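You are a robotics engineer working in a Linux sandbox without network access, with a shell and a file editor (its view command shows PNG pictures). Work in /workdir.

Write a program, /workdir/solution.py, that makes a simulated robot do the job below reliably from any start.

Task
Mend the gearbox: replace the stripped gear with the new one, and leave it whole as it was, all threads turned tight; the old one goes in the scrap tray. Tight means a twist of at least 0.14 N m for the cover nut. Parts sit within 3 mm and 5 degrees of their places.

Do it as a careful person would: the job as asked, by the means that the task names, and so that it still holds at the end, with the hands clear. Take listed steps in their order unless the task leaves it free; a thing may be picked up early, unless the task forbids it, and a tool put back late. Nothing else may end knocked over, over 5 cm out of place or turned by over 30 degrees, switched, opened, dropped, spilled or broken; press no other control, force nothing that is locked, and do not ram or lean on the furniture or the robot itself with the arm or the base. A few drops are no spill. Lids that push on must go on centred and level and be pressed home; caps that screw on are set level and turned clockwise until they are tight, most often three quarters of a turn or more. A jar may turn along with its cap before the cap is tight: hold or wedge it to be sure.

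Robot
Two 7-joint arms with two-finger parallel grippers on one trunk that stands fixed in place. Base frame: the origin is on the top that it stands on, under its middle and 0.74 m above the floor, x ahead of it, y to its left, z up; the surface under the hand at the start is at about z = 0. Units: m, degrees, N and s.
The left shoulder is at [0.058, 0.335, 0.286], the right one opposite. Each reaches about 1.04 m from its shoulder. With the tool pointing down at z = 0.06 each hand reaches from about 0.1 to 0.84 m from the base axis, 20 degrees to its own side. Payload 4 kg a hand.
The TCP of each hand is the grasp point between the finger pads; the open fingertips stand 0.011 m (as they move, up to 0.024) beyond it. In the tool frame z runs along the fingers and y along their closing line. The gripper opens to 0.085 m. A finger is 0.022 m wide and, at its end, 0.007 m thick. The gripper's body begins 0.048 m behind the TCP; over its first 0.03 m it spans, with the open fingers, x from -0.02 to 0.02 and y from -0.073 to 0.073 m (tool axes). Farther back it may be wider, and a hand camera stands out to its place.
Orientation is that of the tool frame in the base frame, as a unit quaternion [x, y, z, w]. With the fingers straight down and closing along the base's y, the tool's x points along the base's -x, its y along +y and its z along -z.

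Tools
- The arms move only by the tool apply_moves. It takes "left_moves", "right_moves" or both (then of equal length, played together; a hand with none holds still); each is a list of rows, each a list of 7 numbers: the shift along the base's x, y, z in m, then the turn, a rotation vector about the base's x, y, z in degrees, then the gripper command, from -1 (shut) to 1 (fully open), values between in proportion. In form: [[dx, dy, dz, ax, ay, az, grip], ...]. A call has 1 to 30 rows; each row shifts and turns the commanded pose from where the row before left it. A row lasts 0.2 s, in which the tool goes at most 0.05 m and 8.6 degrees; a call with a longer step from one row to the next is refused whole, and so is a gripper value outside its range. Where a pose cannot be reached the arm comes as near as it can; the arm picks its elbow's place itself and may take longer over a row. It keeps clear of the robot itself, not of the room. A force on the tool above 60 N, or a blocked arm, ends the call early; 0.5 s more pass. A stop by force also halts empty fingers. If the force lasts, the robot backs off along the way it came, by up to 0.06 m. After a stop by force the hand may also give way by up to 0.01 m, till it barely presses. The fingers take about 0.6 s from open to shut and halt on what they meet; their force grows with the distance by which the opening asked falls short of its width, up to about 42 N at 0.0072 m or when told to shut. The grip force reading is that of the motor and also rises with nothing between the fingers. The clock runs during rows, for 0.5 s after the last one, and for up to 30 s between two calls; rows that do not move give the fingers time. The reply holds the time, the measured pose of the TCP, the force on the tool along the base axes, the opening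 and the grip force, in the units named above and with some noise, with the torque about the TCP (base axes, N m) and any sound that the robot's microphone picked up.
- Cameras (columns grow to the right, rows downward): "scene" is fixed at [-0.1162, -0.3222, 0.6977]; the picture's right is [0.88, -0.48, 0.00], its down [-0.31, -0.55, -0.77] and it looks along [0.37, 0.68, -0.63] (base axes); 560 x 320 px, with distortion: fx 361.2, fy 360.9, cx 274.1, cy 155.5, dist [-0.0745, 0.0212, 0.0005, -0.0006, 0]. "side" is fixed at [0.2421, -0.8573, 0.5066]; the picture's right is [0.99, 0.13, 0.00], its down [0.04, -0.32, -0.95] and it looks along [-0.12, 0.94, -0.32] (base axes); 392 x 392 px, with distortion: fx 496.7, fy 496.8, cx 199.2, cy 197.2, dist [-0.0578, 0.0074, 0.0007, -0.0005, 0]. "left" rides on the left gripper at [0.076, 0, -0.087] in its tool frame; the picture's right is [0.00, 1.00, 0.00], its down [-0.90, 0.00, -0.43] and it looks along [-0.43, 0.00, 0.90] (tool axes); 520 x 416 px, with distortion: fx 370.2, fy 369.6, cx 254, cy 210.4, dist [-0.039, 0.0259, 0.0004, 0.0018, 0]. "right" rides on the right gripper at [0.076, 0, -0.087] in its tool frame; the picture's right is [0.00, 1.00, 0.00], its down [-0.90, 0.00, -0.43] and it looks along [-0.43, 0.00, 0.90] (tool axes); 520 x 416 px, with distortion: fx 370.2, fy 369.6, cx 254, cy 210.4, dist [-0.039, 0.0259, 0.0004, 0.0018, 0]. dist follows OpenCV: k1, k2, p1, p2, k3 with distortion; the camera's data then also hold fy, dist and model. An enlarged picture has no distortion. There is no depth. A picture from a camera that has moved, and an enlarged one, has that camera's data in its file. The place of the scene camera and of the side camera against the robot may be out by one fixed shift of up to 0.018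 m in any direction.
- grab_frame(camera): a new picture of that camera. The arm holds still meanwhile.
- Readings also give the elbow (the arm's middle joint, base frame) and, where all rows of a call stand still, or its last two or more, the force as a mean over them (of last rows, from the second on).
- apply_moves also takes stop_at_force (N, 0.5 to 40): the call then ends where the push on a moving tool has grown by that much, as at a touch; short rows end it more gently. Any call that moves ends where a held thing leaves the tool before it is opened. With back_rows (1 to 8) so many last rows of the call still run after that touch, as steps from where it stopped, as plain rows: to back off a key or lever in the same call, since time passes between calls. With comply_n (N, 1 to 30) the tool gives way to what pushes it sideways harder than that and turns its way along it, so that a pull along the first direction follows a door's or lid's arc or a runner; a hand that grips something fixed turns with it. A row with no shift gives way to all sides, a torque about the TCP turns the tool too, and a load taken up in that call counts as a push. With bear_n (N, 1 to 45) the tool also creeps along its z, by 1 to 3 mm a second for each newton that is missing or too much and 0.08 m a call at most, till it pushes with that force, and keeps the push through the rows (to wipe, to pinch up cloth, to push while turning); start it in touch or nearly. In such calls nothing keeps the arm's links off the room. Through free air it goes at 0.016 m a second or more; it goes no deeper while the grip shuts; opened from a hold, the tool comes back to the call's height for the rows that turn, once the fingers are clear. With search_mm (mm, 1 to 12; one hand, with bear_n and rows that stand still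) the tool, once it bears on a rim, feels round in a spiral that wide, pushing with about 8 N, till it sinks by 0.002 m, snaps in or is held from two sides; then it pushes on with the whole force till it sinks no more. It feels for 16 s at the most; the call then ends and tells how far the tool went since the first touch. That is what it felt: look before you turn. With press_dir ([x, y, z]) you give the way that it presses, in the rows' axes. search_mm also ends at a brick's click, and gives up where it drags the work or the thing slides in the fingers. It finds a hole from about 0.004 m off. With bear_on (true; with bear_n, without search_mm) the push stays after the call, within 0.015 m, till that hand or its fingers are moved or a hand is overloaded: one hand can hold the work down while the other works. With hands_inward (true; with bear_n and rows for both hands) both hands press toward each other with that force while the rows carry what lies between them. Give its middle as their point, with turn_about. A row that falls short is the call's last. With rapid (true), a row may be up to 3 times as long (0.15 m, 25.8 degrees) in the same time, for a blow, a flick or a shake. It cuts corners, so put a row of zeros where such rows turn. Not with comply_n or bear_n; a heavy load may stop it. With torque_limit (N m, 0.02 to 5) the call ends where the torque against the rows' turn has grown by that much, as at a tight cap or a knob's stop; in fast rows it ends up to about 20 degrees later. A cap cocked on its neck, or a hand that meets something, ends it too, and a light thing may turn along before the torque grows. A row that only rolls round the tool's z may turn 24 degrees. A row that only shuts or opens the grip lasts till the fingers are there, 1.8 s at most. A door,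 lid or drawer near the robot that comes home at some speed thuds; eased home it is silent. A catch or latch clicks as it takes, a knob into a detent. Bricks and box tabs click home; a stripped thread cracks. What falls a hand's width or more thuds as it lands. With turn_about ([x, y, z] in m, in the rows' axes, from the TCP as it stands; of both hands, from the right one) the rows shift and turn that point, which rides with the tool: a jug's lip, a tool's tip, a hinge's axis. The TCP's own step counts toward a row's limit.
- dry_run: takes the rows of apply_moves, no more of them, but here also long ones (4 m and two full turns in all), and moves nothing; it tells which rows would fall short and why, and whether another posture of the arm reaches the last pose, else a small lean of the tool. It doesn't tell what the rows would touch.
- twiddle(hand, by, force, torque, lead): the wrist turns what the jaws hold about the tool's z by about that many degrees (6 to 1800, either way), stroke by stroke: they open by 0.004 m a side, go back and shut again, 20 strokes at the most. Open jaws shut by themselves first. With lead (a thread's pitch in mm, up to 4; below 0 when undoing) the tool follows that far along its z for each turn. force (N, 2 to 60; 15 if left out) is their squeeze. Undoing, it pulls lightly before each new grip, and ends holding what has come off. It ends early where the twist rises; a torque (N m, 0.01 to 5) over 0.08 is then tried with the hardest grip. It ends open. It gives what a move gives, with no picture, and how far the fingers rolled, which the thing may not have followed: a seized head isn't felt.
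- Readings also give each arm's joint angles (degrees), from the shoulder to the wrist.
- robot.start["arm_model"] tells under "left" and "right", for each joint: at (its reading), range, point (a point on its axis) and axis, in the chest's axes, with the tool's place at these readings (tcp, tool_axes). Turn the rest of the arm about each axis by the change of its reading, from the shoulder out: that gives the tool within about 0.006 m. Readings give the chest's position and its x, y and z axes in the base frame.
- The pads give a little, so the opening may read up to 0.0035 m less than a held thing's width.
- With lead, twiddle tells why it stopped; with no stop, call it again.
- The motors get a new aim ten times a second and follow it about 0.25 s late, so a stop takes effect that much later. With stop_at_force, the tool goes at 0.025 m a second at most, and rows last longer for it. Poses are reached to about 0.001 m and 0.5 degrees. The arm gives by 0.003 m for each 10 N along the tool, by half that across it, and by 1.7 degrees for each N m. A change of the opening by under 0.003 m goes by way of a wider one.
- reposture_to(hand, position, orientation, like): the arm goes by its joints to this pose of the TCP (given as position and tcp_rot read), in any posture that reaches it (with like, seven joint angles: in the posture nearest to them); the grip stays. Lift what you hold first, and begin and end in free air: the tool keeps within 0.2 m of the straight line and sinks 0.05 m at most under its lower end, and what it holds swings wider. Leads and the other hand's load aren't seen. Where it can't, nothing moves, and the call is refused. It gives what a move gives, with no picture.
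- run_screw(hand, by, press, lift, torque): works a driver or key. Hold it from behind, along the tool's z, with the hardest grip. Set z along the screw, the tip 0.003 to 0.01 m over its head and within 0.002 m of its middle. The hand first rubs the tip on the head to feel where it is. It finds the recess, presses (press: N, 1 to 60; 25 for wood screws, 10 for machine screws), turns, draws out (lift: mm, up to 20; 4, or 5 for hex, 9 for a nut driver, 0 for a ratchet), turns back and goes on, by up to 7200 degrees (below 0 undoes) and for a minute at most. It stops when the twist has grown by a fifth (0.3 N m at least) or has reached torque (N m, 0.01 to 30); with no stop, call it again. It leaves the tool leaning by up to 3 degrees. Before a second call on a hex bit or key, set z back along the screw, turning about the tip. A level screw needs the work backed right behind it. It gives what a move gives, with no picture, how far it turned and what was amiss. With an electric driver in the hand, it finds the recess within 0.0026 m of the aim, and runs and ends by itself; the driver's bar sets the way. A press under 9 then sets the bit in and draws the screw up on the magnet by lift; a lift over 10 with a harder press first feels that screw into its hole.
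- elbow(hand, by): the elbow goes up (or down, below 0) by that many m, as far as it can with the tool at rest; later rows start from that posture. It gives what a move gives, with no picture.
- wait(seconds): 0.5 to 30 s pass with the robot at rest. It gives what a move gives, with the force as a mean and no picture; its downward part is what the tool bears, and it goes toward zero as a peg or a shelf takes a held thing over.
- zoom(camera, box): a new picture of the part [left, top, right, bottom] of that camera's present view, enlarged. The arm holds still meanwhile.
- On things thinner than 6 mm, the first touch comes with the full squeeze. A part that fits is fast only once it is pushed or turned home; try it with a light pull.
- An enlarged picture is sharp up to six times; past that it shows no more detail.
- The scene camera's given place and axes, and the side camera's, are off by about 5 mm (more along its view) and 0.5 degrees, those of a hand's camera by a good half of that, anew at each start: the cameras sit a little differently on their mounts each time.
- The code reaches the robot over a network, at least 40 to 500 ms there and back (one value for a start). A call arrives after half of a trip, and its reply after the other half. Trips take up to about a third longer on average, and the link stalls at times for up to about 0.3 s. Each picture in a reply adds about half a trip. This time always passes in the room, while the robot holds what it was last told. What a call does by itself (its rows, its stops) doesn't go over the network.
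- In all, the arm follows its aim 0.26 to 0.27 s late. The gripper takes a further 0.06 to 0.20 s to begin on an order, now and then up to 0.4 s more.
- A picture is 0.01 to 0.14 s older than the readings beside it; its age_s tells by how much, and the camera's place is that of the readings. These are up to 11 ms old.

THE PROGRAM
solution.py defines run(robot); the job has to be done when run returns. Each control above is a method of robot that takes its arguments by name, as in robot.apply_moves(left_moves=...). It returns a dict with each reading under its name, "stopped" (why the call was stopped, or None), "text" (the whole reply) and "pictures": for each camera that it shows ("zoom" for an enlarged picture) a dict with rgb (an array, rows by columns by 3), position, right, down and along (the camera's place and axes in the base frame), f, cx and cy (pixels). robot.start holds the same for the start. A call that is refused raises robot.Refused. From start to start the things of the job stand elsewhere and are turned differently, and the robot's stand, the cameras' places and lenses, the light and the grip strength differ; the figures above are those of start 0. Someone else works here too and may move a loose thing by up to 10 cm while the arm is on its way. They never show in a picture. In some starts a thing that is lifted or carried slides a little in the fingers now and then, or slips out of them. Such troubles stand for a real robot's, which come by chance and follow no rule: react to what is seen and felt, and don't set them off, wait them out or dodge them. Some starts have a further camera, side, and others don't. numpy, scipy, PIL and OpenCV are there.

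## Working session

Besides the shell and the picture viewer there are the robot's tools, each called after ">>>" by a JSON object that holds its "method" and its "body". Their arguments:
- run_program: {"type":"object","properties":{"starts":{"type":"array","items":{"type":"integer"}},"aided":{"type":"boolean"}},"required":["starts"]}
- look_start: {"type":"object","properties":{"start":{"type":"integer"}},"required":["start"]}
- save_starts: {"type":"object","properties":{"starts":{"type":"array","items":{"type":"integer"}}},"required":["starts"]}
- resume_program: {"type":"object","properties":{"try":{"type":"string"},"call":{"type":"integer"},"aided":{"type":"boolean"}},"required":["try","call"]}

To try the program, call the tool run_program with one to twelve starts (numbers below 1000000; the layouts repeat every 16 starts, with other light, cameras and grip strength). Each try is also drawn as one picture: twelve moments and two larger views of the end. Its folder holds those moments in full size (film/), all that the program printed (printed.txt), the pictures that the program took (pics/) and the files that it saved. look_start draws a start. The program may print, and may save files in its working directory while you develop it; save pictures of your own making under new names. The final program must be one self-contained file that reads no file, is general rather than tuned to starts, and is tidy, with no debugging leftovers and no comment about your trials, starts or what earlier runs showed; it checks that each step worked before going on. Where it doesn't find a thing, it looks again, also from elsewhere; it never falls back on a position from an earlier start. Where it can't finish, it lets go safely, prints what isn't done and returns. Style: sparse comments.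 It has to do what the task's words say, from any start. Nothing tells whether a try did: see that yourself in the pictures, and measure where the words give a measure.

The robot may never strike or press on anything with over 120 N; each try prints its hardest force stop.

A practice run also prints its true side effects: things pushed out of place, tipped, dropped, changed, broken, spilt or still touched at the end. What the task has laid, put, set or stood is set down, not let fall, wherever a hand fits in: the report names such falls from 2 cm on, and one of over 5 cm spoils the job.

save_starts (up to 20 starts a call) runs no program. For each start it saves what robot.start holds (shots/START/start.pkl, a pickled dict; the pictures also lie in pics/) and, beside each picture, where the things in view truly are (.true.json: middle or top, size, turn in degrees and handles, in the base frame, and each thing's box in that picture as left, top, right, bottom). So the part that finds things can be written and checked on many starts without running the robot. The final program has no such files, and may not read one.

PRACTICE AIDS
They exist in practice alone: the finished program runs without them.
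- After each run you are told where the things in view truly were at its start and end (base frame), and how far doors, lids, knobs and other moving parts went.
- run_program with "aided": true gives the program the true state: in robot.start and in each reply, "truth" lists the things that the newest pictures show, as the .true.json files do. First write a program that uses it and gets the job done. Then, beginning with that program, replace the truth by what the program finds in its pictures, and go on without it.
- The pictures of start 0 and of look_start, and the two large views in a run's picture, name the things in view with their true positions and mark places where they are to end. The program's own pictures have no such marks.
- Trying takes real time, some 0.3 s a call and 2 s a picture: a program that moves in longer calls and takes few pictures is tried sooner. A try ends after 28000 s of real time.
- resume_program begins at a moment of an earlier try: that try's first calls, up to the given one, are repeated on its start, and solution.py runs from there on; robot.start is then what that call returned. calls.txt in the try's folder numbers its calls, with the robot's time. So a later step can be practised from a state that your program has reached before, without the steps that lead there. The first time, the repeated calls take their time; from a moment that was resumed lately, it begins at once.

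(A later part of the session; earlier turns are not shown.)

>>> {"method": "run_program", "body": {"starts": [124,125,126,127,128,129,130,131,132,133,134,135]}}

```text
start 124: the program ran to its end; ended at 702 s after 451 calls; force stops 0; side effects: none; picture: runs/058_start124/film.png
truly, at the start (base frame, m): new gear middle [0.264, 0.421, 0.024], turned 65.0 degrees; clutch spindle middle [0.16, 0.173, 0.057], turned -90.0 degrees; gear cover middle [0.16, 0.19, 0.058], turned -90.0 degrees; cover nut middle [0.16, 0.228, 0.069], turned -90.0 degrees; stripped gear middle [0.16, 0.197, 0.046], turned -90.0 degrees; scrap tray top [0.189, 0.03, 0.004], turned -87.0 degrees; gearbox leaflet middle [0.357, 0.138, 0.133], turned -92.0 degrees; scrap tray middle [0.189, 0.03, 0.013], turned -87.0 degrees; former cheek middle [0.213, -0.192, 0.02], turned -88.0 degrees; gear block middle [0.17, 0.335, 0.009], turned -90.0 degrees; former cheek middle [0.125, -0.192, 0.02], turned -90.0 degrees; cheek rest middle [0.125, -0.192, 0.009], turned -90.0 degrees
truly, at the end (base frame, m): new gear middle [0.264, 0.421, 0.024], turned 65.0 degrees; clutch spindle middle [0.055, 0.36, 0.012], turned -160.0 degrees; gear cover middle [0.059, 0.21, 0.004], turned -29.0 degrees; cover nut middle [0.08, 0.12, 0.007], turned 31.0 degrees; stripped gear middle [0.16, 0.197, 0.046], turned -90.0 degrees; scrap tray top [0.189, 0.03, 0.004], turned -87.0 degrees; gearbox leaflet middle [0.357, 0.138, 0.133], turned -92.0 degrees; scrap tray middle [0.189, 0.03, 0.013], turned -87.0 degrees; former cheek middle [0.213, -0.192, 0.02], turned -88.0 degrees; former cheek middle [0.125, -0.192, 0.02], turned -90.0 degrees; cheek rest middle [0.125, -0.192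, 0.009], turned -90.0 degrees; gear block middle [0.17, 0.335, 0.009], turned -90.0 degrees; narrow wedge block middle [0.065, 0.985, 0.009], turned -90.0 degrees; coil former leaflet middle [0.384, -0.36, 0.133], turned -90.0 degrees
The spindle has slipped out.
The spindle is not where it was.
Not finished: the spindle is nowhere to be seen. Not in place: stripped gear, new gear, spindle, cover, nut.

start 125: the program ran to its end; ended at 727 s after 366 calls; force stops 0; side effects: none; picture: runs/058_start125/film.png
truly, at the start (base frame, m): new gear middle [0.245, 0.164, 0.024], turned -144.0 degrees; clutch spindle middle [0.16, 0.173, 0.057], turned -90.0 degrees; gear cover middle [0.16, 0.19, 0.058], turned -90.0 degrees; cover nut middle [0.16, 0.228, 0.069], turned -90.0 degrees; stripped gear middle [0.16, 0.197, 0.046], turned -90.0 degrees; scrap tray top [0.169, 0.017, 0.004], turned -91.0 degrees; gearbox leaflet middle [0.384, 0.19, 0.133], turned -90.0 degrees; scrap tray middle [0.169, 0.017, 0.013], turned -91.0 degrees; former cheek middle [0.213, -0.192, 0.02], turned -88.0 degrees; gear block middle [0.17, 0.335, 0.009], turned -90.0 degrees; former cheek middle [0.125, -0.192, 0.02], turned -90.0 degrees; coil former leaflet middle [0.384, -0.36, 0.133], turned -90.0 degrees; cheek rest middle [0.125, -0.192, 0.009], turned -90.0 degrees
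truly, at the end (base frame, m): new gear middle [0.16, 0.197, 0.046], turned -115.0 degrees; clutch spindle middle [0.16, 0.173, 0.057], turned -89.0 degrees; gear cover middle [0.16, 0.19, 0.058], turned -90.0 degrees; cover nut middle [0.16, 0.228, 0.069], turned -43.0 degrees; stripped gear middle [0.169, 0.017, 0.028], turned -90.0 degrees; scrap tray top [0.169, 0.017, 0.004], turned -91.0 degrees; gearbox leaflet middle [0.384, 0.19, 0.133], turned -90.0 degrees; gear block middle [0.17, 0.335, 0.009], turned -90.0 degrees; scrap tray middle [0.169, 0.017, 0.013], turned -91.0 degrees; former cheek middle [0.125, -0.192, 0.02], turned -90.0 degrees; former cheek middle [0.213, -0.192, 0.02], turned -88.0 degrees; cheek rest middle [0.125, -0.192, 0.009], turned -90.0 degrees; former cheek middle [0.037, -0.192, 0.02], turned -92.0 degrees
The nut was drawn tight in 7 strokes, the pads slipping at 0.12 N m.
The gearbox is mended.

start 126: the program ran to its end; ended at 781 s after 440 calls; force stops 0; side effects: none; picture: runs/058_start126/film.png
truly, at the start (base frame, m): new gear middle [0.066, 0.245, 0.024], turned -143.0 degrees; clutch spindle middle [0.16, 0.173, 0.057], turned -90.0 degrees; gear cover middle [0.16, 0.19, 0.058], turned -90.0 degrees; cover nut middle [0.16, 0.228, 0.069], turned -90.0 degrees; stripped gear middle [0.16, 0.197, 0.046], turned -90.0 degrees; scrap tray top [0.121, 0.0, 0.004], turned -64.0 degrees; gearbox leaflet middle [0.367, 0.194, 0.133], turned -88.0 degrees; scrap tray middle [0.121, 0.0, 0.013], turned -64.0 degrees; gear block middle [0.17, 0.335, 0.009], turned -90.0 degrees; former cheek middle [0.213, -0.192, 0.02], turned -88.0 degrees
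truly, at the end (base frame, m): new gear middle [0.16, 0.197, 0.046], turned -113.0 degrees; clutch spindle middle [0.16, 0.173, 0.057], turned -104.0 degrees; gear cover middle [0.159, 0.19, 0.058], turned -90.0 degrees; cover nut middle [0.16, 0.228, 0.069], turned 3.0 degrees; stripped gear middle [0.122, 0.001, 0.028], turned -42.0 degrees; scrap tray top [0.121, 0.0, 0.004], turned -64.0 degrees; gearbox leaflet middle [0.367, 0.194, 0.133], turned -88.0 degrees; gear block middle [0.17, 0.335, 0.009], turned -90.0 degrees; scrap tray middle [0.121, 0.0, 0.013], turned -64.0 degrees; former cheek middle [0.125, -0.192, 0.02], turned -90.0 degrees; former cheek middle [0.213, -0.192, 0.02], turned -88.0 degrees; cheek rest middle [0.125, -0.192, 0.009], turned -90.0 degrees; former cheek middle [0.037, -0.192, 0.02], turned -92.0 degrees
The cover does not come down to the bench.
The nut was drawn tight in 12 strokes, the pads slipping at 0.11 N m.
The gearbox is mended.

start 127: the program ran to its end; ended at 461 s after 263 calls; force stops 0; side effects: none; picture: runs/058_start127/film.png
truly, at the start (base frame, m): new gear middle [0.06, 0.141, 0.024], turned 34.0 degrees; clutch spindle middle [0.16, 0.173, 0.057], turned -90.0 degrees; gear cover middle [0.16, 0.19, 0.058], turned -90.0 degrees; cover nut middle [0.16, 0.228, 0.069], turned -90.0 degrees; stripped gear middle [0.16, 0.197, 0.046], turned -90.0 degrees; scrap tray top [0.13, 0.023, 0.004], turned -67.0 degrees; gearbox leaflet middle [0.362, 0.169, 0.133], turned -96.0 degrees; scrap tray middle [0.13, 0.023, 0.013], turned -67.0 degrees; coil former leaflet middle [0.384, -0.36, 0.133], turned -90.0 degrees; former cheek middle [0.125, -0.192, 0.02], turned -90.0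 degrees; gear block middle [0.17, 0.335, 0.009], turned -90.0 degrees; cheek rest middle [0.125, -0.192, 0.009], turned -90.0 degrees
truly, at the end (base frame, m): new gear middle [0.06, 0.141, 0.024], turned 34.0 degrees; clutch spindle middle [0.16, 0.173, 0.057], turned -90.0 degrees; gear cover middle [0.16, 0.19, 0.058], turned -89.0 degrees; cover nut middle [0.201, 0.1, 0.007], turned 64.0 degrees; stripped gear middle [0.16, 0.197, 0.046], turned -91.0 degrees; scrap tray top [0.13, 0.023, 0.004], turned -67.0 degrees; gearbox leaflet middle [0.362, 0.169, 0.133], turned -96.0 degrees; gear block middle [0.17, 0.335, 0.009], turned -90.0 degrees; scrap tray middle [0.13, 0.023, 0.013], turned -67.0 degrees; former cheek middle [0.125, -0.192, 0.02], turned -90.0 degrees; cheek rest middle [0.125, -0.192, 0.009], turned -90.0 degrees; former cheek middle [0.037, -0.192, 0.02], turned -92.0 degrees
The cover has slipped out.
Not finished: the cover is nowhere to be seen. Not in place: stripped gear, new gear, spindle, cover, nut.

start 128: the program ran to its end; ended at 699 s after 388 calls; force stops 0; side effects: none; picture: runs/058_start128/film.png
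truly, at the start (base frame, m): new gear middle [0.262, 0.419, 0.024], turned -95.0 degrees; clutch spindle middle [0.16, 0.173, 0.057], turned -90.0 degrees; gear cover middle [0.16, 0.19, 0.058], turned -90.0 degrees; cover nut middle [0.16, 0.228, 0.069], turned -90.0 degrees; scrap tray top [0.177, 0.039, 0.004], turned -106.0 degrees; gearbox leaflet middle [0.391, 0.153, 0.133], turned -90.0 degrees; scrap tray middle [0.177, 0.039, 0.013], turned -106.0 degrees; former cheek middle [0.213, -0.192, 0.02], turned -88.0 degrees
truly, at the end (base frame, m): new gear middle [0.16, 0.197, 0.046], turned -81.0 degrees; clutch spindle middle [0.16, 0.173, 0.057], turned -90.0 degrees; gear cover middle [0.16, 0.19, 0.058], turned -91.0 degrees; cover nut middle [0.16, 0.228, 0.069], turned -28.0 degrees; stripped gear middle [0.178, 0.04, 0.028], turned -90.0 degrees; scrap tray top [0.177, 0.039, 0.004], turned -106.0 degrees; gear block middle [0.17, 0.335, 0.009], turned -90.0 degrees; scrap tray middle [0.177, 0.039, 0.013], turned -106.0 degrees; gearbox leaflet middle [0.391, 0.153, 0.133], turned -90.0 degrees; former cheek middle [0.213, -0.192, 0.02], turned -88.0 degrees; cheek rest middle [0.125, -0.192, 0.009], turned -90.0 degrees
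The nut was drawn tight in 5 strokes, the pads slipping at 0.14 N m.
The gearbox is mended.

start 129: the program ran to its end; ended at 661 s after 385 calls; force stops 0; side effects: none; picture: runs/058_start129/film.png
truly, at the start (base frame, m): new gear middle [0.239, 0.323, 0.024], turned 78.0 degrees; clutch spindle middle [0.16, 0.173, 0.057], turned -90.0 degrees; gear cover middle [0.16, 0.19, 0.058], turned -90.0 degrees; cover nut middle [0.16, 0.228, 0.069], turned -90.0 degrees; stripped gear middle [0.16, 0.197, 0.046], turned -90.0 degrees; scrap tray top [0.011, 0.18, 0.004], turned 171.0 degrees; gearbox leaflet middle [0.39, 0.182, 0.133], turned -89.0 degrees; gear block middle [0.17, 0.335, 0.009], turned -90.0 degrees; former cheek middle [0.213, -0.192, 0.02], turned -88.0 degrees
truly, at the end (base frame, m): new gear middle [0.16, 0.197, 0.046], turned 81.0 degrees; clutch spindle middle [0.16, 0.172, 0.057], turned -90.0 degrees; gear cover middle [0.16, 0.189, 0.058], turned -90.0 degrees; cover nut middle [0.16, 0.228, 0.069], turned 28.0 degrees; stripped gear middle [0.011, 0.18, 0.028], turned -89.0 degrees; scrap tray top [0.011, 0.18, 0.004], turned 171.0 degrees; gear block middle [0.17, 0.335, 0.009], turned -90.0 degrees; scrap tray middle [0.011, 0.18, 0.013], turned 171.0 degrees; gearbox leaflet middle [0.39, 0.182, 0.133], turned -89.0 degrees; former cheek middle [0.125, -0.192, 0.02], turned -90.0 degrees; former cheek middle [0.213, -0.192, 0.02], turned -88.0 degrees; cheek rest middle [0.125, -0.192, 0.009], turned -90.0 degrees; former cheek middle [0.037, -0.192, 0.02], turned -92.0 degrees
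The nut was drawn tight in 6 strokes, the pads slipping at 0.16 N m.
The gearbox is mended.

start 130: the program ran to its end; ended at 691 s after 409 calls; force stops 0; side effects: none; picture: runs/058_start130/film.png
truly, at the start (base frame, m): new gear middle [0.241, 0.186, 0.024], turned 70.0 degrees; clutch spindle middle [0.16, 0.173, 0.057], turned -90.0 degrees; gear cover middle [0.16, 0.19, 0.058], turned -90.0 degrees; cover nut middle [0.16, 0.228, 0.069], turned -90.0 degrees; stripped gear middle [0.16, 0.197, 0.046], turned -90.0 degrees; scrap tray top [0.044, 0.172, 0.004], turned -12.0 degrees; gearbox leaflet middle [0.391, 0.178, 0.133], turned -90.0 degrees; gear block middle [0.17, 0.335, 0.009], turned -90.0 degrees; former cheek middle [0.213, -0.192, 0.02], turned -88.0 degrees
truly, at the end (base frame, m): new gear middle [0.16, 0.197, 0.046], turned 70.0 degrees; clutch spindle middle [0.16, 0.172, 0.057], turned -90.0 degrees; gear cover middle [0.16, 0.19, 0.058], turned -90.0 degrees; cover nut middle [0.16, 0.228, 0.069], turned 35.0 degrees; stripped gear middle [0.044, 0.171, 0.028], turned -89.0 degrees; scrap tray top [0.044, 0.172, 0.004], turned -12.0 degrees; scrap tray middle [0.044, 0.172, 0.013], turned -12.0 degrees; gear block middle [0.17, 0.335, 0.009], turned -90.0 degrees; gearbox leaflet middle [0.391, 0.178, 0.133], turned -90.0 degrees; former cheek middle [0.125, -0.192, 0.02], turned -90.0 degrees; former cheek middle [0.213, -0.192, 0.02], turned -88.0 degrees; cheek rest middle [0.125, -0.192, 0.009], turned -90.0 degrees; former cheek middle [0.037, -0.192, 0.02], turned -92.0 degrees
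The fingers met something beside the nut.
The nut was drawn tight in 3 strokes, the pads slipping at 0.21 N m.
The gearbox is mended.

start 131: the program ran to its end; ended at 764 s after 379 calls; force stops 0; side effects: none; picture: runs/058_start131/film.png
truly, at the start (base frame, m): new gear middle [0.238, 0.304, 0.024], turned 177.0 degrees; clutch spindle middle [0.16, 0.173, 0.057], turned -90.0 degrees; gear cover middle [0.16, 0.19, 0.058], turned -90.0 degrees; cover nut middle [0.16, 0.228, 0.069], turned -90.0 degrees; stripped gear middle [0.16, 0.197, 0.046], turned -90.0 degrees; scrap tray top [0.141, 0.032, 0.004], turned -103.0 degrees; gearbox leaflet middle [0.384, 0.193, 0.133], turned -89.0 degrees; scrap tray middle [0.141, 0.032, 0.013], turned -103.0 degrees; gear block middle [0.17, 0.335, 0.009], turned -90.0 degrees; former cheek middle [0.213, -0.192, 0.02], turned -88.0 degrees
truly, at the end (base frame, m): new gear middle [0.16, 0.197, 0.046], turned 176.0 degrees; clutch spindle middle [0.16, 0.172, 0.057], turned -89.0 degrees; gear cover middle [0.16, 0.189, 0.058], turned -90.0 degrees; cover nut middle [0.16, 0.228, 0.069], turned 28.0 degrees; stripped gear middle [0.141, 0.031, 0.028], turned -89.0 degrees; scrap tray top [0.141, 0.032, 0.004], turned -103.0 degrees; gearbox leaflet middle [0.384, 0.193, 0.133], turned -89.0 degrees; gear block middle [0.17, 0.335, 0.009], turned -90.0 degrees; scrap tray middle [0.141, 0.032, 0.013], turned -103.0 degrees; former cheek middle [0.125, -0.192, 0.02], turned -90.0 degrees; former cheek middle [0.213, -0.192, 0.02], turned -88.0 degrees; cheek rest middle [0.125, -0.192, 0.009], turned -90.0 degrees; former cheek middle [0.037, -0.192, 0.02], turned -92.0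 degrees
The nut was drawn tight in 7 strokes, the pads slipping at 0.16 N m.
The gearbox is mended.

start 132: the program ran to its end; ended at 1251 s after 1038 calls; force stops 0; side effects: none; picture: runs/058_start132/film.png
truly, at the start (base frame, m): clutch spindle middle [0.16, 0.173, 0.057], turned -90.0 degrees; gear cover middle [0.16, 0.19, 0.058], turned -90.0 degrees; cover nut middle [0.16, 0.228, 0.069], turned -90.0 degrees; scrap tray top [0.123, 0.037, 0.004], turned -91.0 degrees; gearbox leaflet middle [0.36, 0.206, 0.133], turned -85.0 degrees; scrap tray middle [0.123, 0.037, 0.013], turned -91.0 degrees; former cheek middle [0.213, -0.192, 0.02], turned -88.0 degrees
truly, at the end (base frame, m): clutch spindle middle [0.16, 0.173, 0.057], turned -95.0 degrees; gear cover middle [0.16, 0.19, 0.058], turned -90.0 degrees; cover nut middle [0.202, 0.104, 0.01], turned -150.0 degrees; stripped gear middle [0.124, 0.037, 0.028], turned -90.0 degrees; scrap tray top [0.123, 0.038, 0.004], turned -91.0 degrees; gearbox leaflet middle [0.36, 0.206, 0.133], turned -85.0 degrees; scrap tray middle [0.123, 0.038, 0.013], turned -91.0 degrees; gear block middle [0.17, 0.335, 0.009], turned -90.0 degrees; former cheek middle [0.212, -0.194, 0.02], turned -88.0 degrees; former cheek middle [0.125, -0.192, 0.02], turned -90.0 degrees; cheek rest middle [0.125, -0.192, 0.009], turned -90.0 degrees; former cheek middle [0.037, -0.192, 0.02], turned -92.0 degrees; narrow wedge block middle [0.065, 0.985, 0.009], turned -90.0 degrees
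The nut has slipped out.
The nut had to be drawn into the open.
No hold on the nut.
The nut has slipped out.
The hand was stopped on its way.
The nut is not where it was.
The nut is not where it was.
The nut is not where it was.
The nut is not where it was.
The nut is not where it was.
The nut is not where it was.
The nut is not where it was.
The nut is not where it was.
The nut is not where it was.
The nut is not where it was.
Not finished: too much has gone wrong. Not in place: nut.

start 133: the program ran to its end; ended at 929 s after 469 calls; force stops 0; side effects: none; picture: runs/058_start133/film.png
truly, at the start (base frame, m): new gear middle [0.229, 0.102, 0.024], turned -15.0 degrees; clutch spindle middle [0.16, 0.223, 0.057], turned -90.0 degrees; gear cover middle [0.16, 0.24, 0.058], turned -90.0 degrees; cover nut middle [0.16, 0.278, 0.069], turned -90.0 degrees; stripped gear middle [0.16, 0.247, 0.046], turned -90.0 degrees; scrap tray top [0.071, 0.169, 0.004], turned -8.0 degrees; gearbox leaflet middle [0.385, 0.264, 0.133], turned -88.0 degrees; former cheek middle [0.213, -0.142, 0.02], turned -88.0 degrees; gear block middle [0.17, 0.385, 0.009], turned -90.0 degrees; coil former leaflet middle [0.384, -0.31, 0.133], turned -90.0 degrees; cheek rest middle [0.125, -0.142, 0.009], turned -90.0 degrees
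truly, at the end (base frame, m): new gear middle [0.16, 0.247, 0.046], turned -15.0 degrees; clutch spindle middle [0.16, 0.223, 0.057], turned -90.0 degrees; gear cover middle [0.16, 0.24, 0.058], turned -90.0 degrees; cover nut middle [0.16, 0.278, 0.069], turned -30.0 degrees; stripped gear middle [0.071, 0.171, 0.028], turned -90.0 degrees; scrap tray top [0.071, 0.169, 0.004], turned -8.0 degrees; scrap tray middle [0.071, 0.169, 0.013], turned -8.0 degrees; gear block middle [0.17, 0.385, 0.009], turned -90.0 degrees; gearbox leaflet middle [0.385, 0.264, 0.133], turned -88.0 degrees; former cheek middle [0.213, -0.142, 0.02], turned -88.0 degrees; cheek rest middle [0.125, -0.142, 0.009], turned -90.0 degrees; former cheek middle [0.037, -0.142, 0.02], turned -92.0 degrees
The nut was drawn tight in 9 strokes, the pads slipping at 0.13 N m.
The gearbox is mended.

start 134: the program ran to its end; ended at 624 s after 363 calls; force stops 0; side effects: none; picture: runs/058_start134/film.png
truly, at the start (base frame, m): new gear middle [0.249, 0.39, 0.024], turned -141.0 degrees; clutch spindle middle [0.16, 0.173, 0.057], turned -90.0 degrees; gear cover middle [0.16, 0.19, 0.058], turned -90.0 degrees; cover nut middle [0.16, 0.228, 0.069], turned -90.0 degrees; stripped gear middle [0.16, 0.197, 0.046], turned -90.0 degrees; scrap tray top [0.209, 0.003, 0.004], turned -124.0 degrees; gearbox leaflet middle [0.389, 0.204, 0.133], turned -90.0 degrees; scrap tray middle [0.209, 0.003, 0.013], turned -124.0 degrees; gear block middle [0.17, 0.335, 0.009], turned -90.0 degrees; former cheek middle [0.213, -0.192, 0.02], turned -88.0 degrees
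truly, at the end (base frame, m): new gear middle [0.16, 0.197, 0.046], turned -135.0 degrees; clutch spindle middle [0.16, 0.173, 0.057], turned -60.0 degrees; gear cover middle [0.16, 0.19, 0.058], turned -90.0 degrees; cover nut middle [0.16, 0.228, 0.069], turned 34.0 degrees; stripped gear middle [0.21, 0.003, 0.028], turned -90.0 degrees; scrap tray top [0.209, 0.003, 0.004], turned -124.0 degrees; gear block middle [0.17, 0.335, 0.009], turned -90.0 degrees; gearbox leaflet middle [0.389, 0.204, 0.133], turned -90.0 degrees; scrap tray middle [0.209, 0.003, 0.013], turned -124.0 degrees; former cheek middle [0.125, -0.192, 0.02], turned -90.0 degrees; former cheek middle [0.213, -0.192, 0.02], turned -88.0 degrees; cheek rest middle [0.125, -0.192, 0.009], turned -90.0 degrees; former cheek middle [0.037, -0.192, 0.02], turned -92.0 degrees
The nut was drawn tight in 4 strokes, the pads slipping at 0.19 N m.
The gearbox is mended.

start 135: the program ran to its end; ended at 1556 s after 1372 calls; force stops 0; side effects: none; picture: runs/058_start135/film.png
truly, at the start (base frame, m): new gear middle [0.085, 0.101, 0.024], turned -32.0 degrees; clutch spindle middle [0.16, 0.173, 0.057], turned -90.0 degrees; gear cover middle [0.16, 0.19, 0.058], turned -90.0 degrees; cover nut middle [0.16, 0.228, 0.069], turned -90.0 degrees; stripped gear middle [0.16, 0.197, 0.046], turned -90.0 degrees; scrap tray top [0.168, -0.001, 0.004], turned -79.0 degrees; gearbox leaflet middle [0.379, 0.157, 0.133], turned -90.0 degrees; scrap tray middle [0.168, -0.001, 0.013], turned -79.0 degrees; former cheek middle [0.213, -0.192, 0.02], turned -88.0 degrees
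truly, at the end (base frame, m): new gear middle [0.16, 0.197, 0.046], turned -33.0 degrees; clutch spindle middle [0.213, 0.16, 0.018], turned 145.0 degrees; gear cover middle [0.059, 0.199, 0.004], turned -30.0 degrees; cover nut middle [0.221, 0.091, 0.007], turned 62.0 degrees; stripped gear middle [0.168, 0.0, 0.028], turned -90.0 degrees; scrap tray top [0.168, -0.001, 0.004], turned -79.0 degrees; gearbox leaflet middle [0.379, 0.157, 0.133], turned -90.0 degrees; scrap tray middle [0.168, -0.001, 0.013], turned -79.0 degrees; gear block middle [0.17, 0.335, 0.009], turned -90.0 degrees; former cheek middle [0.213, -0.192, 0.02], turned -88.0 degrees; former cheek middle [0.125, -0.192, 0.02], turned -90.0 degrees; cheek rest middle [0.125, -0.192, 0.009], turned -90.0 degrees; former cheek middle [0.037, -0.192, 0.02], turned -92.0 degrees; narrow wedge block middle [0.065, 0.985, 0.009], turned -90.0 degrees
The cover has slipped out.
The cover is out of reach.
The spindle has slipped out.
There is no way to put the spindle down.
There is no way to put the spindle down.
There is no way to put the spindle down.
There is no way to put the spindle down.
There is no way to put the spindle down.
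There is no way to put the spindle down.
There is no way to put the spindle down.
There is no way to put the spindle down.
There is no way to put the spindle down.
There is no way to put the spindle down.
There is no way to put the spindle down.
There is no way to put the spindle down.
Not finished: too much has gone wrong. Not in place: spindle, cover, nut.
```

```bash
cd /workdir && cp solution.py tmp/clean_v2.py && rm -rf tmp/src_v7 && cp -r src tmp/src_v7 && wc -l src/* && cat src/a_base.py
```

```text
  450 src/a_base.py
  237 src/b_view.py
  151 src/c_sight.py
 1049 src/d_job.py
 1887 total
"""Mends the gearbox with the right arm, guided by the camera on its hand."""
import math
from contextlib import suppress
from copy import copy
from dataclasses import dataclass, replace
from functools import cached_property
from itertools import islice, product

import cv2
import numpy as np
from scipy.spatial import ConvexHull
from scipy.spatial.transform import Rotation

UP = np.array([0.0, 0.0, 1.0])
RISE = np.array([0.0, 0.0, 1.0, 0.0, 0.0, 0.0])
DOWN = np.diag([-1.0, 1.0, -1.0])


class Trouble(Exception):
    """A step has failed and may be tried again."""


class NoWay(Trouble):
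    """The hand cannot get where it is wanted."""


class Stuck(Exception):
    """The job cannot go on."""


# Geometry

def turn(vector):
    return Rotation.from_rotvec(vector, degrees=True).as_matrix()


def attitude(yaw, lean=0.0, roll=0.0):
    """The tool's axes. A positive lean raises the camera's side; roll tips the closing line."""
    return turn([0, 0, yaw]) @ DOWN @ turn([roll, 0, 0]) @ turn([0, lean, 0])


def wrap(angle, period=360.0):
    return (angle + period / 2) % period - period / 2


def bearing(y, x):
    return math.degrees(math.atan2(y, x))


def distance(a, b):
    return float(np.linalg.norm(np.subtract(a, b)))


class Frame:
    def __init__(self, p=(0, 0, 0), R=None):
        self.p = np.array(p, float)
        self.R = np.eye(3) if R is None else np.array(R, float)

    @classmethod
    def upright(cls, p, heading=0.0):
        return cls(p, turn([0, 0, heading]))

    @classmethod
    def of_hand(cls, pose):
        return cls(pose[:3], attitude(*pose[3:]))

    @classmethod
    def of_camera(cls, picture):
        return cls(picture["position"], np.array([picture[axis] for axis in ("right", "down", "along")]).T)

    def __call__(self, points):
        return np.asarray(points, float) @ self.R.T + self.p

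    def __mul__(self, other):
        return Frame(self(other.p), self.R @ other.R)

    def inverse(self):
        return Frame(-self.p @ self.R, self.R.T)

    def nudged(self, step, axes):
        """Shifted (m) along the given axes and turned (radians) about them."""
        return Frame(self.p + axes @ step[:3], Rotation.from_rotvec(axes @ step[3:]).as_matrix() @ self.R)

    @property
    def heading(self):
        return bearing(-self.R[0, 1], self.R[1, 1])

    @property
    def tilt(self):
        return math.degrees(math.acos(np.clip(self.R[2, 2], -1, 1)))


def block(x, y, z, step=0.005):
    axes = [np.linspace(a, b, math.ceil(abs(b - a) / step) + 1) for a, b in (x, y, z)]
    return np.stack(np.meshgrid(*axes), -1).reshape(-1, 3)


def ring(radius, z, count=24):
    a = np.arange(count) * 2 * np.pi / count
    return np.stack([radius * np.cos(a), radius * np.sin(a), np.full(count, z)], 1)


def disc(radius):
    return cv2.getStructuringElement(cv2.MORPH_ELLIPSE, (2 * radius + 1,) * 2)


# Models of the things and of the hand

@dataclass(frozen=True, eq=False)
class Solid:
    """A convex piece of a thing, in one colour."""
    colour: str
    corners: np.ndarray


@dataclass(frozen=True)
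class Hold:
    """A way to grip a part."""
    width: float
    opening: float
    contact: float  # height on the part
    depth: float  # of the fingertips beyond that
    span: tuple  # the heights between which the pads can bear
    leeway: float = 0.0  # and how far along the part's length, either way


@dataclass(frozen=True, eq=False)
class Part:
    name: str
    shape: tuple
    holds: tuple = ()
    seat: tuple = (0, 0, 0)  # in the gearbox's axes
    entry: float = 0.0  # how far it is guided into its seat
    rests: tuple = (0,)  # tilts at which it lies still

    @cached_property
    def corners(self):
        return np.vstack([solid.corners for solid in self.shape])

    @cached_property
    def bodies(self):
        """The solids, without the flat marks on their faces."""
        return [solid for solid in self.shape if np.ptp(solid.corners[:, 2]) > 0]

    @cached_property
    def middle(self):
        return (self.corners.min(0) + self.corners.max(0)) / 2

    @cached_property
    def level(self):
        """The height of the first solid, by which the thing is sought."""
        return float(self.shape[0].corners[:, 2].mean())

    @cached_property
    def radius(self):
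        return float(np.linalg.norm(self.corners - self.middle, axis=1).max())

    @cached_property
    def points(self):
        main = self.shape[0].corners
        inner = block(*zip(0.75 * main.min(0)[:2], 0.75 * main.max(0)[:2]), (main[:, 2].min(),) * 2, 0.009)
        return np.vstack([self.corners[::2], inner])


def lathe(colour, *profile, at=(0, 0)):
    """A round solid from (radius, height) pairs in mm."""
    return Solid(colour, np.vstack([ring(r, z) + [*at, 0] for r, z in profile]) / 1000)


def slab(colour, length, width, corner, *heights):
    """A plate with round corners, in mm."""
    arc = ring(corner, 0, 16) @ turn([0, 0, 11.25])
    outline = arc + np.sign(arc) * [length / 2 - corner, width / 2 - corner, 0]
    return Solid(colour, np.vstack([outline + z * UP for z in heights]) / 1000)


def gear(name, colour, radius):
    shape = (lathe(colour, (radius, 13), (radius, 17.5)), lathe(colour, (5.9, 17.5), (5.9, 47), (4.9, 48)),
             lathe(colour, (4.9, 48)), lathe("steel", (2.5, 0), (2.5, 13)))
    holds = (Hold(0.012, 0.022, 0.039, 0.009, (0.019, 0.047)), Hold(radius / 500, 0.045, 0.0153, 0.007, (0.013, 0.0175)))
    return Part(name, shape, holds, (0.007, 0, 0.022), 0.012, (0, 37, 112))


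OLD_GEAR = gear("stripped gear", "brown", 17.7)
NEW_GEAR = gear("new gear", "white", 18.3)
SPINDLE = Part("spindle",
               (lathe("blue", (5, 42), (5, 57.3), (3.5, 59)), lathe("blue", (3.5, 59)), lathe("white", (5, 22), (5, 42)),
                lathe("dark", (13.8, 17), (13.8, 22)), lathe("white", (6.7, 7), (6.7, 17)), lathe("steel", (2, 0), (2, 7))),
               (Hold(0.01, 0.021, 0.048, 0.011, (0.023, 0.057)), Hold(0.0276, 0.036, 0.0195, 0.007, (0.017, 0.022))),
               (-0.017, 0, 0.027), 0.007, (0, 104))
COVER = Part("cover",
             (slab("grey", 96, 54.4, 12, 2, 6.8), slab("grey", 94.3, 52.7, 11.5, 8),
              *(lathe("hole", (r, 7.3), at=(x, 0)) for x, r in ((-17, 5.5), (7, 6.5), (38, 3.3)))),
             (Hold(0.054, 0.066, 0.0045, 0.0035, (0.0045, 0.0045), 0.036),), (0, 0, 0.054), 0.018)
NUT = Part("nut",
           (lathe("brass", (9.7, 3.7), (9.7, 14)), lathe("brass", (9.6, 14)), lathe("brass", (7.8, 0), (7.8, 3.7)),
            lathe("hole", (3.3, 13.8)), lathe("hole", (3.3, 0.2))),
           (Hold(0.02, 0.028, 0.008, 0.006, (0.004, 0.014)),), (0.038, 0, 0.062), 0.003, (0, 90, 180))
TRAY = Part("scrap tray", (slab("red", 100, 85, 10, 3, 25),))
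GEARBOX = Part("gearbox", tuple(Solid(solid.colour, solid.corners + part.seat)
                                for part in (SPINDLE, NUT, COVER) for solid in part.shape[:2]))
TRAY_SIZE, TRAY_HOLLOW, TRAY_FLOOR, TRAY_RIM = (0.1, 0.085), (0.084, 0.069), 0.004, 0.025
BASE_SIZE, HOUSING_SIZE, HOUSING_RIM = (0.137, 0.062), (0.094, 0.052), 0.054
STUD_TOP, PITCH, TIGHT, MOST_TWIST = 0.071, 0.001, 0.14, 0.35
NUT_OFFSET = 0.002  # from the middle of the pads; it keeps the wrist off the left arm's column
HAND_CAMERA = (0.0763, 0.0, -0.0864)
AHEAD = 0.48  # the arm stays short of the wall behind the bench
LEAST_BEND = 0.08  # a straighter wrist flips over and swings the elbow about


def tip_reach(width):
    return float(np.interp(width, [0.02, 0.03, 0.04, 0.054, 0.07, 0.085],
                           [0.0243, 0.0237, 0.0224, 0.0201, 0.0164, 0.0112]))


def hand_points(width):
    tip, half = tip_reach(width), width / 2
    side = np.vstack([block((-0.011, 0.011), (half, half + 0.007), (tip - 0.006, tip), 0.006),
                      block((-0.011, 0.011), (half, half + 0.014), (tip - 0.035, tip - 0.011), 0.012),
                      block((-0.02, 0.02), (half, half + 0.03), (tip - 0.055, tip - 0.042), 0.014),
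                      block((-0.02, 0.02), (0.0, 0.064 + 0.1 * width), (-0.08, -0.05), 0.016)])
    camera = [block((0.03, 0.1), (-0.025, 0.025), (-0.12, -0.08), 0.025),
              block((0.03, 0.085), (-0.048, 0.048), (-0.17, -0.14), 0.03)]
    wrist = [ring(0.047, -z, 16) for z in np.arange(0.08, 0.37, 0.04)]
    return np.vstack([side, side * [1, -1, 1]] + camera + wrist)


def finger_pieces(width):
    tip, half = tip_reach(width), width / 2
    boxes = (((-0.011, 0.011), (half - 0.001, half + 0.009), (tip - 0.04, tip + 0.0005)),
             ((-0.012, 0.012), (half + 0.003, half + 0.018), (tip - 0.05, tip - 0.01)),
             ((-0.021, 0.021), (half + 0.004, half + 0.04), (tip - 0.065, tip - 0.04)))
    pieces = [block(*box, 1.0) for box in boxes]
    return pieces + [piece * [1, -1, 1] for piece in pieces]


class Terrain:
    """Heights of all that stands on the bench."""
    CELL, LOW, SHAPE = 0.002, np.array([-0.16, -0.3]), (330, 480)
    XY = LOW + CELL * np.stack(np.indices(SHAPE), -1)
    TALLEST = 0.27

    def __init__(self, bare):
        """Where the bench has not been seen, something is taken to rise steeply, and to go on rising towards the back."""
        _, labels, patches, _ = cv2.connectedComponentsWithStats(np.uint8(bare))
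        unknown = cv2.morphologyEx(np.uint8(~bare | (patches[labels, cv2.CC_STAT_AREA] < 1500)), cv2.MORPH_OPEN, disc(2))
        depth = np.minimum(cv2.distanceTransform(unknown, cv2.DIST_L2, 5), 500)
        back = self.SHAPE[0] - 40
        behind = np.arange(self.SHAPE[0])[:, None] - back + np.argmin(unknown[back::-1], 0)
        behind = cv2.dilate(np.float32(behind * unknown), np.ones((1, 11), np.uint8))
        self.height = np.float32(np.minimum(0.016 * unknown + 2 * self.CELL * np.maximum(depth, behind), self.TALLEST))
        self.grown = {}

    @classmethod
    def inside(cls, frame, size):
        return (np.abs((cls.XY - frame.p[:2]) @ turn([0, 0, frame.heading])[:2, :2]) <= np.array(size) / 2).all(-1)

    @classmethod
    def within(cls, centre, radius):
        return np.linalg.norm(cls.XY - centre[:2], axis=-1) <= radius

    def add(self, cells, top):
        self.height[cells] = np.maximum(self.height[cells], top)
        self.grown = {}

    def add_solid(self, corners):
        cells = ((self.XY >= corners[:, :2].min(0)) & (self.XY <= corners[:, :2].max(0))).all(-1)
        planes = ConvexHull(np.vstack([corners, corners * [1, 1, 0] - UP])).equations
        beyond = self.XY[cells] @ planes[:, :2].T + planes[:, 3]
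        roof = planes[:, 2] > 0.01
        walls = np.abs(planes[:, 2]) <= 0.01
        self.add(cells, (-beyond[:, roof] / planes[roof, 2]).min(1) * (beyond[:, walls] <= 0).all(1))

    def under(self, points, margin):
        """The height of all that stands within the margin of each point."""
        radius = round(margin / self.CELL)
        if radius not in self.grown:
            self.grown[radius] = cv2.dilate(self.height, disc(radius))
        index = np.clip(np.rint((points[..., :2] - self.LOW) / self.CELL).astype(int), 0, np.array(self.SHAPE) - 1)
        return self.grown[radius][index[..., 0], index[..., 1]]

    def gap(self, points, margin):
        return (points[..., 2] - self.under(points, margin)).min(-1)


# Motion

class Arm:
    """The right arm. A pose is x, y, z, yaw, lean and roll; the yaw counts on past half a turn."""

    def __init__(self, robot):
        self.robot, self.reply, self.command = robot, robot.start, 1.0
        self.left_model = robot.start["arm_model"]["left"]
        self.left_base = np.array(self.left_model["point"][0][:2])
        model = robot.start["arm_model"]["right"]
        shoulder, elbow, wrist = np.array(model["point"])[[1, 3, 5]]
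        self.shoulder, self.wrist = shoulder + robot.start["chest position"], -distance(wrist, model["tcp"]) * UP
        self.upper_arm, self.forearm = distance(shoulder, elbow), distance(elbow, wrist)

    @property
    def frame(self):
        return Frame(self.reply["right_position"], Rotation.from_quat(self.reply["right_tcp_rot"]).as_matrix())

    @property
    def pose(self):
        return self.pose_of(self.frame)

    @property
    def width(self):
        return self.reply["right_grip_width"]

    @property
    def time(self):
        return self.reply["time_s"]

    @property
    def stopped(self):
        return bool(self.reply["stopped"])

    def pose_of(self, frame):
        wrist, R = self.reply["right_joint angles"][6] - 100.0, frame.R
        return np.r_[frame.p, wrist + wrap(frame.heading - wrist), bearing(R[2, 0], -R[2, 2]),
                     bearing(-R[2, 1], math.hypot(R[0, 1], R[1, 1]))]

    def row(self, shift=(0, 0, 0), twist=0.0):
        return [*shift, 0, 0, twist, self.command]

    def stroke(self, angle, rise, step=12):
        """Rows that turn the hand about the nut between its pads."""
        shares = np.linspace(0, 1, max(1, math.ceil(abs(angle) / step)) + 1)
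        path = [turn([0, 0, angle * share]) @ self.frame.R[:, 0] * NUT_OFFSET + rise * share * UP for share in shares]
        return [self.row(shift, angle * shares[1]) for shift in np.diff(path, axis=0)]

    def play(self, rows, **options):
        """Plays the rows; false if a stop or the arm's reach cut them short."""
        rows = np.array(rows, float).tolist()
        for k in range(0, len(rows), 30):
            self.reply = self.robot.apply_moves(right_moves=rows[k:k + 30], **options)
            if self.stopped or "out of reach" in self.reply["text"]:
                return False
        return True

    def wait(self, seconds):
        self.reply = self.robot.wait(seconds=seconds)

    def set_opening(self, width):
        self.command = float(np.clip(width / 0.0425 - 1, -1, 1))

    def grip(self, width):
        before = self.command
        self.set_opening(width)
        if self.command != before:
            self.play([self.row()])

    def rows_through(self, poses, step, angle=8.0):
        rows, last = [], self.pose
        for pose in poses:
            change = np.asarray(pose, float) - last
            if rows and np.abs(change).max() < 1e-6:
                continue
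            turning = math.hypot(change[3], change[4]) + abs(change[5])
            n = max(1, math.ceil(max(np.linalg.norm(change[:3]) / step, turning / angle)))
            turns = [attitude(*(last + change * k / n)[3:]) for k in range(n + 1)]
            rows += [[*(change[:3] / n), *Rotation.from_matrix(b @ a.T).as_rotvec(degrees=True), self.command]
                     for a, b in zip(turns, turns[1:])]
            last = last + change
        return rows

    def follow(self, poses, step=0.03, **options):
        return self.play(self.rows_through(poses, step), **options)

    def travel(self, poses, step):
        """Follows the poses through free air. The elbow tends to drift towards the wall, and is lifted again."""
        rows = self.rows_through(poses, step)
        while rows:
            before = self.reply["right_elbow"][0]
            count = max(2, int((AHEAD - 0.05 - before) / 0.02))
            if not self.play(rows[:count]):
                return False
            rows = rows[count:]
            if abs(self.reply["right_elbow"][0] - 0.1) > 0.11:
                self.reply = self.robot.elbow(hand="right", by=0.3)
                if self.reply["right_elbow"][0] > max(before, AHEAD - 0.12):
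                    return False
        return True

    def shift(self, by, step=0.01, **options):
        n = max(1, math.ceil(np.linalg.norm(by) / step))
        return self.play([self.row(np.array(by) / n)] * n, **options)

    def settle(self, pose, tolerance=0.0007):
        for _ in range(4):
            error = pose[:3] - self.frame.p
            if np.linalg.norm(error * [1, 1, 0.6]) < tolerance:
                return
            self.shift(0.8 * error)

    def bend(self, hand, shifts=0.0):
        """The sine of the wrist's angle with the elbow raised, or -1 beyond the arm's length."""
        line = hand(self.wrist) + shifts - self.shoulder
        length, across = np.linalg.norm(line, axis=-1), np.cross(np.cross(line, UP), line)
        angle = np.arccos(np.clip((self.forearm ** 2 + length ** 2 - self.upper_arm ** 2) / (2 * self.forearm * length), -1, 1))
        tool = hand.R[:, 2]
        sine = -np.sin(angle) * (line @ tool) / length - np.cos(angle) * (across @ tool) / np.linalg.norm(across, axis=-1)
        return np.where(length < self.upper_arm + self.forearm - 0.008, sine, -1.0)

    def may_reach(self, pose, points=np.zeros((1, 3)), shifts=np.zeros(3)):
        """A quick test: the arm can take the pose, so shifted, and the points miss the wall and the left arm's column."""
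        hand = Frame.of_hand(pose)
        world = (hand(points) + shifts[..., None, :])[..., :2]
        return ((self.bend(hand, shifts) > LEAST_BEND) & (world[..., 0].max(-1) < AHEAD)
                & (((world - self.left_base) ** 2).sum(-1).min(-1) > 0.046 ** 2))

    def reaches(self, poses):
        if not all(self.may_reach(pose) for pose in poses[1:]):
            return False
        for coarse in (1, 1.5, 2, 3, 5, 10):
            rows = np.array(self.rows_through(poses, 0.03 * coarse, 8.0 * coarse), float).tolist()
            if len(rows) <= 30:
                break
        try:
            return "fall short" not in self.robot.dry_run(right_moves=rows)["text"]
        except self.robot.Refused:
            return False

    def reposture(self, hand, tool, joints):
        try:
            self.reply = self.robot.reposture_to(hand=hand, position=tool.p.tolist(), like=joints,
                                                 orientation=Rotation.from_matrix(tool.R).as_quat().tolist())
        except self.robot.Refused:
            return False
        return True

    def left_turns(self, target):
        """The steps in which the left arm turns till it points away from the target."""
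        away, hand = self.left_base - target[:2], self.reply["left_position"][:2] - self.left_base
        now, goal = bearing(hand[1], hand[0]), np.clip(bearing(away[1], away[0]) % 360, 85, 170)
        change = wrap(goal - now)
        return goal - np.linspace(change, 0, math.ceil(abs(change) / 45) + 1)[1:] if abs(change) > 12 else []

    def left_away(self, target):
        model = self.left_model
        for angle in self.left_turns(target):
            joints = [-float(angle), 15, 0, 80, 0, 85, -90]
            tool = Frame(self.reply["chest position"])
            for at, point, axis, value in zip(model["at"], model["point"], model["axis"], joints):
                Q = turn(np.array(axis) / np.linalg.norm(axis) * (value - at))
                tool = tool * Frame(point - Q @ point, Q)
            if not self.reposture("left", tool * Frame(model["tcp"], np.array(model["tool_axes"]).T), joints):
                return
```

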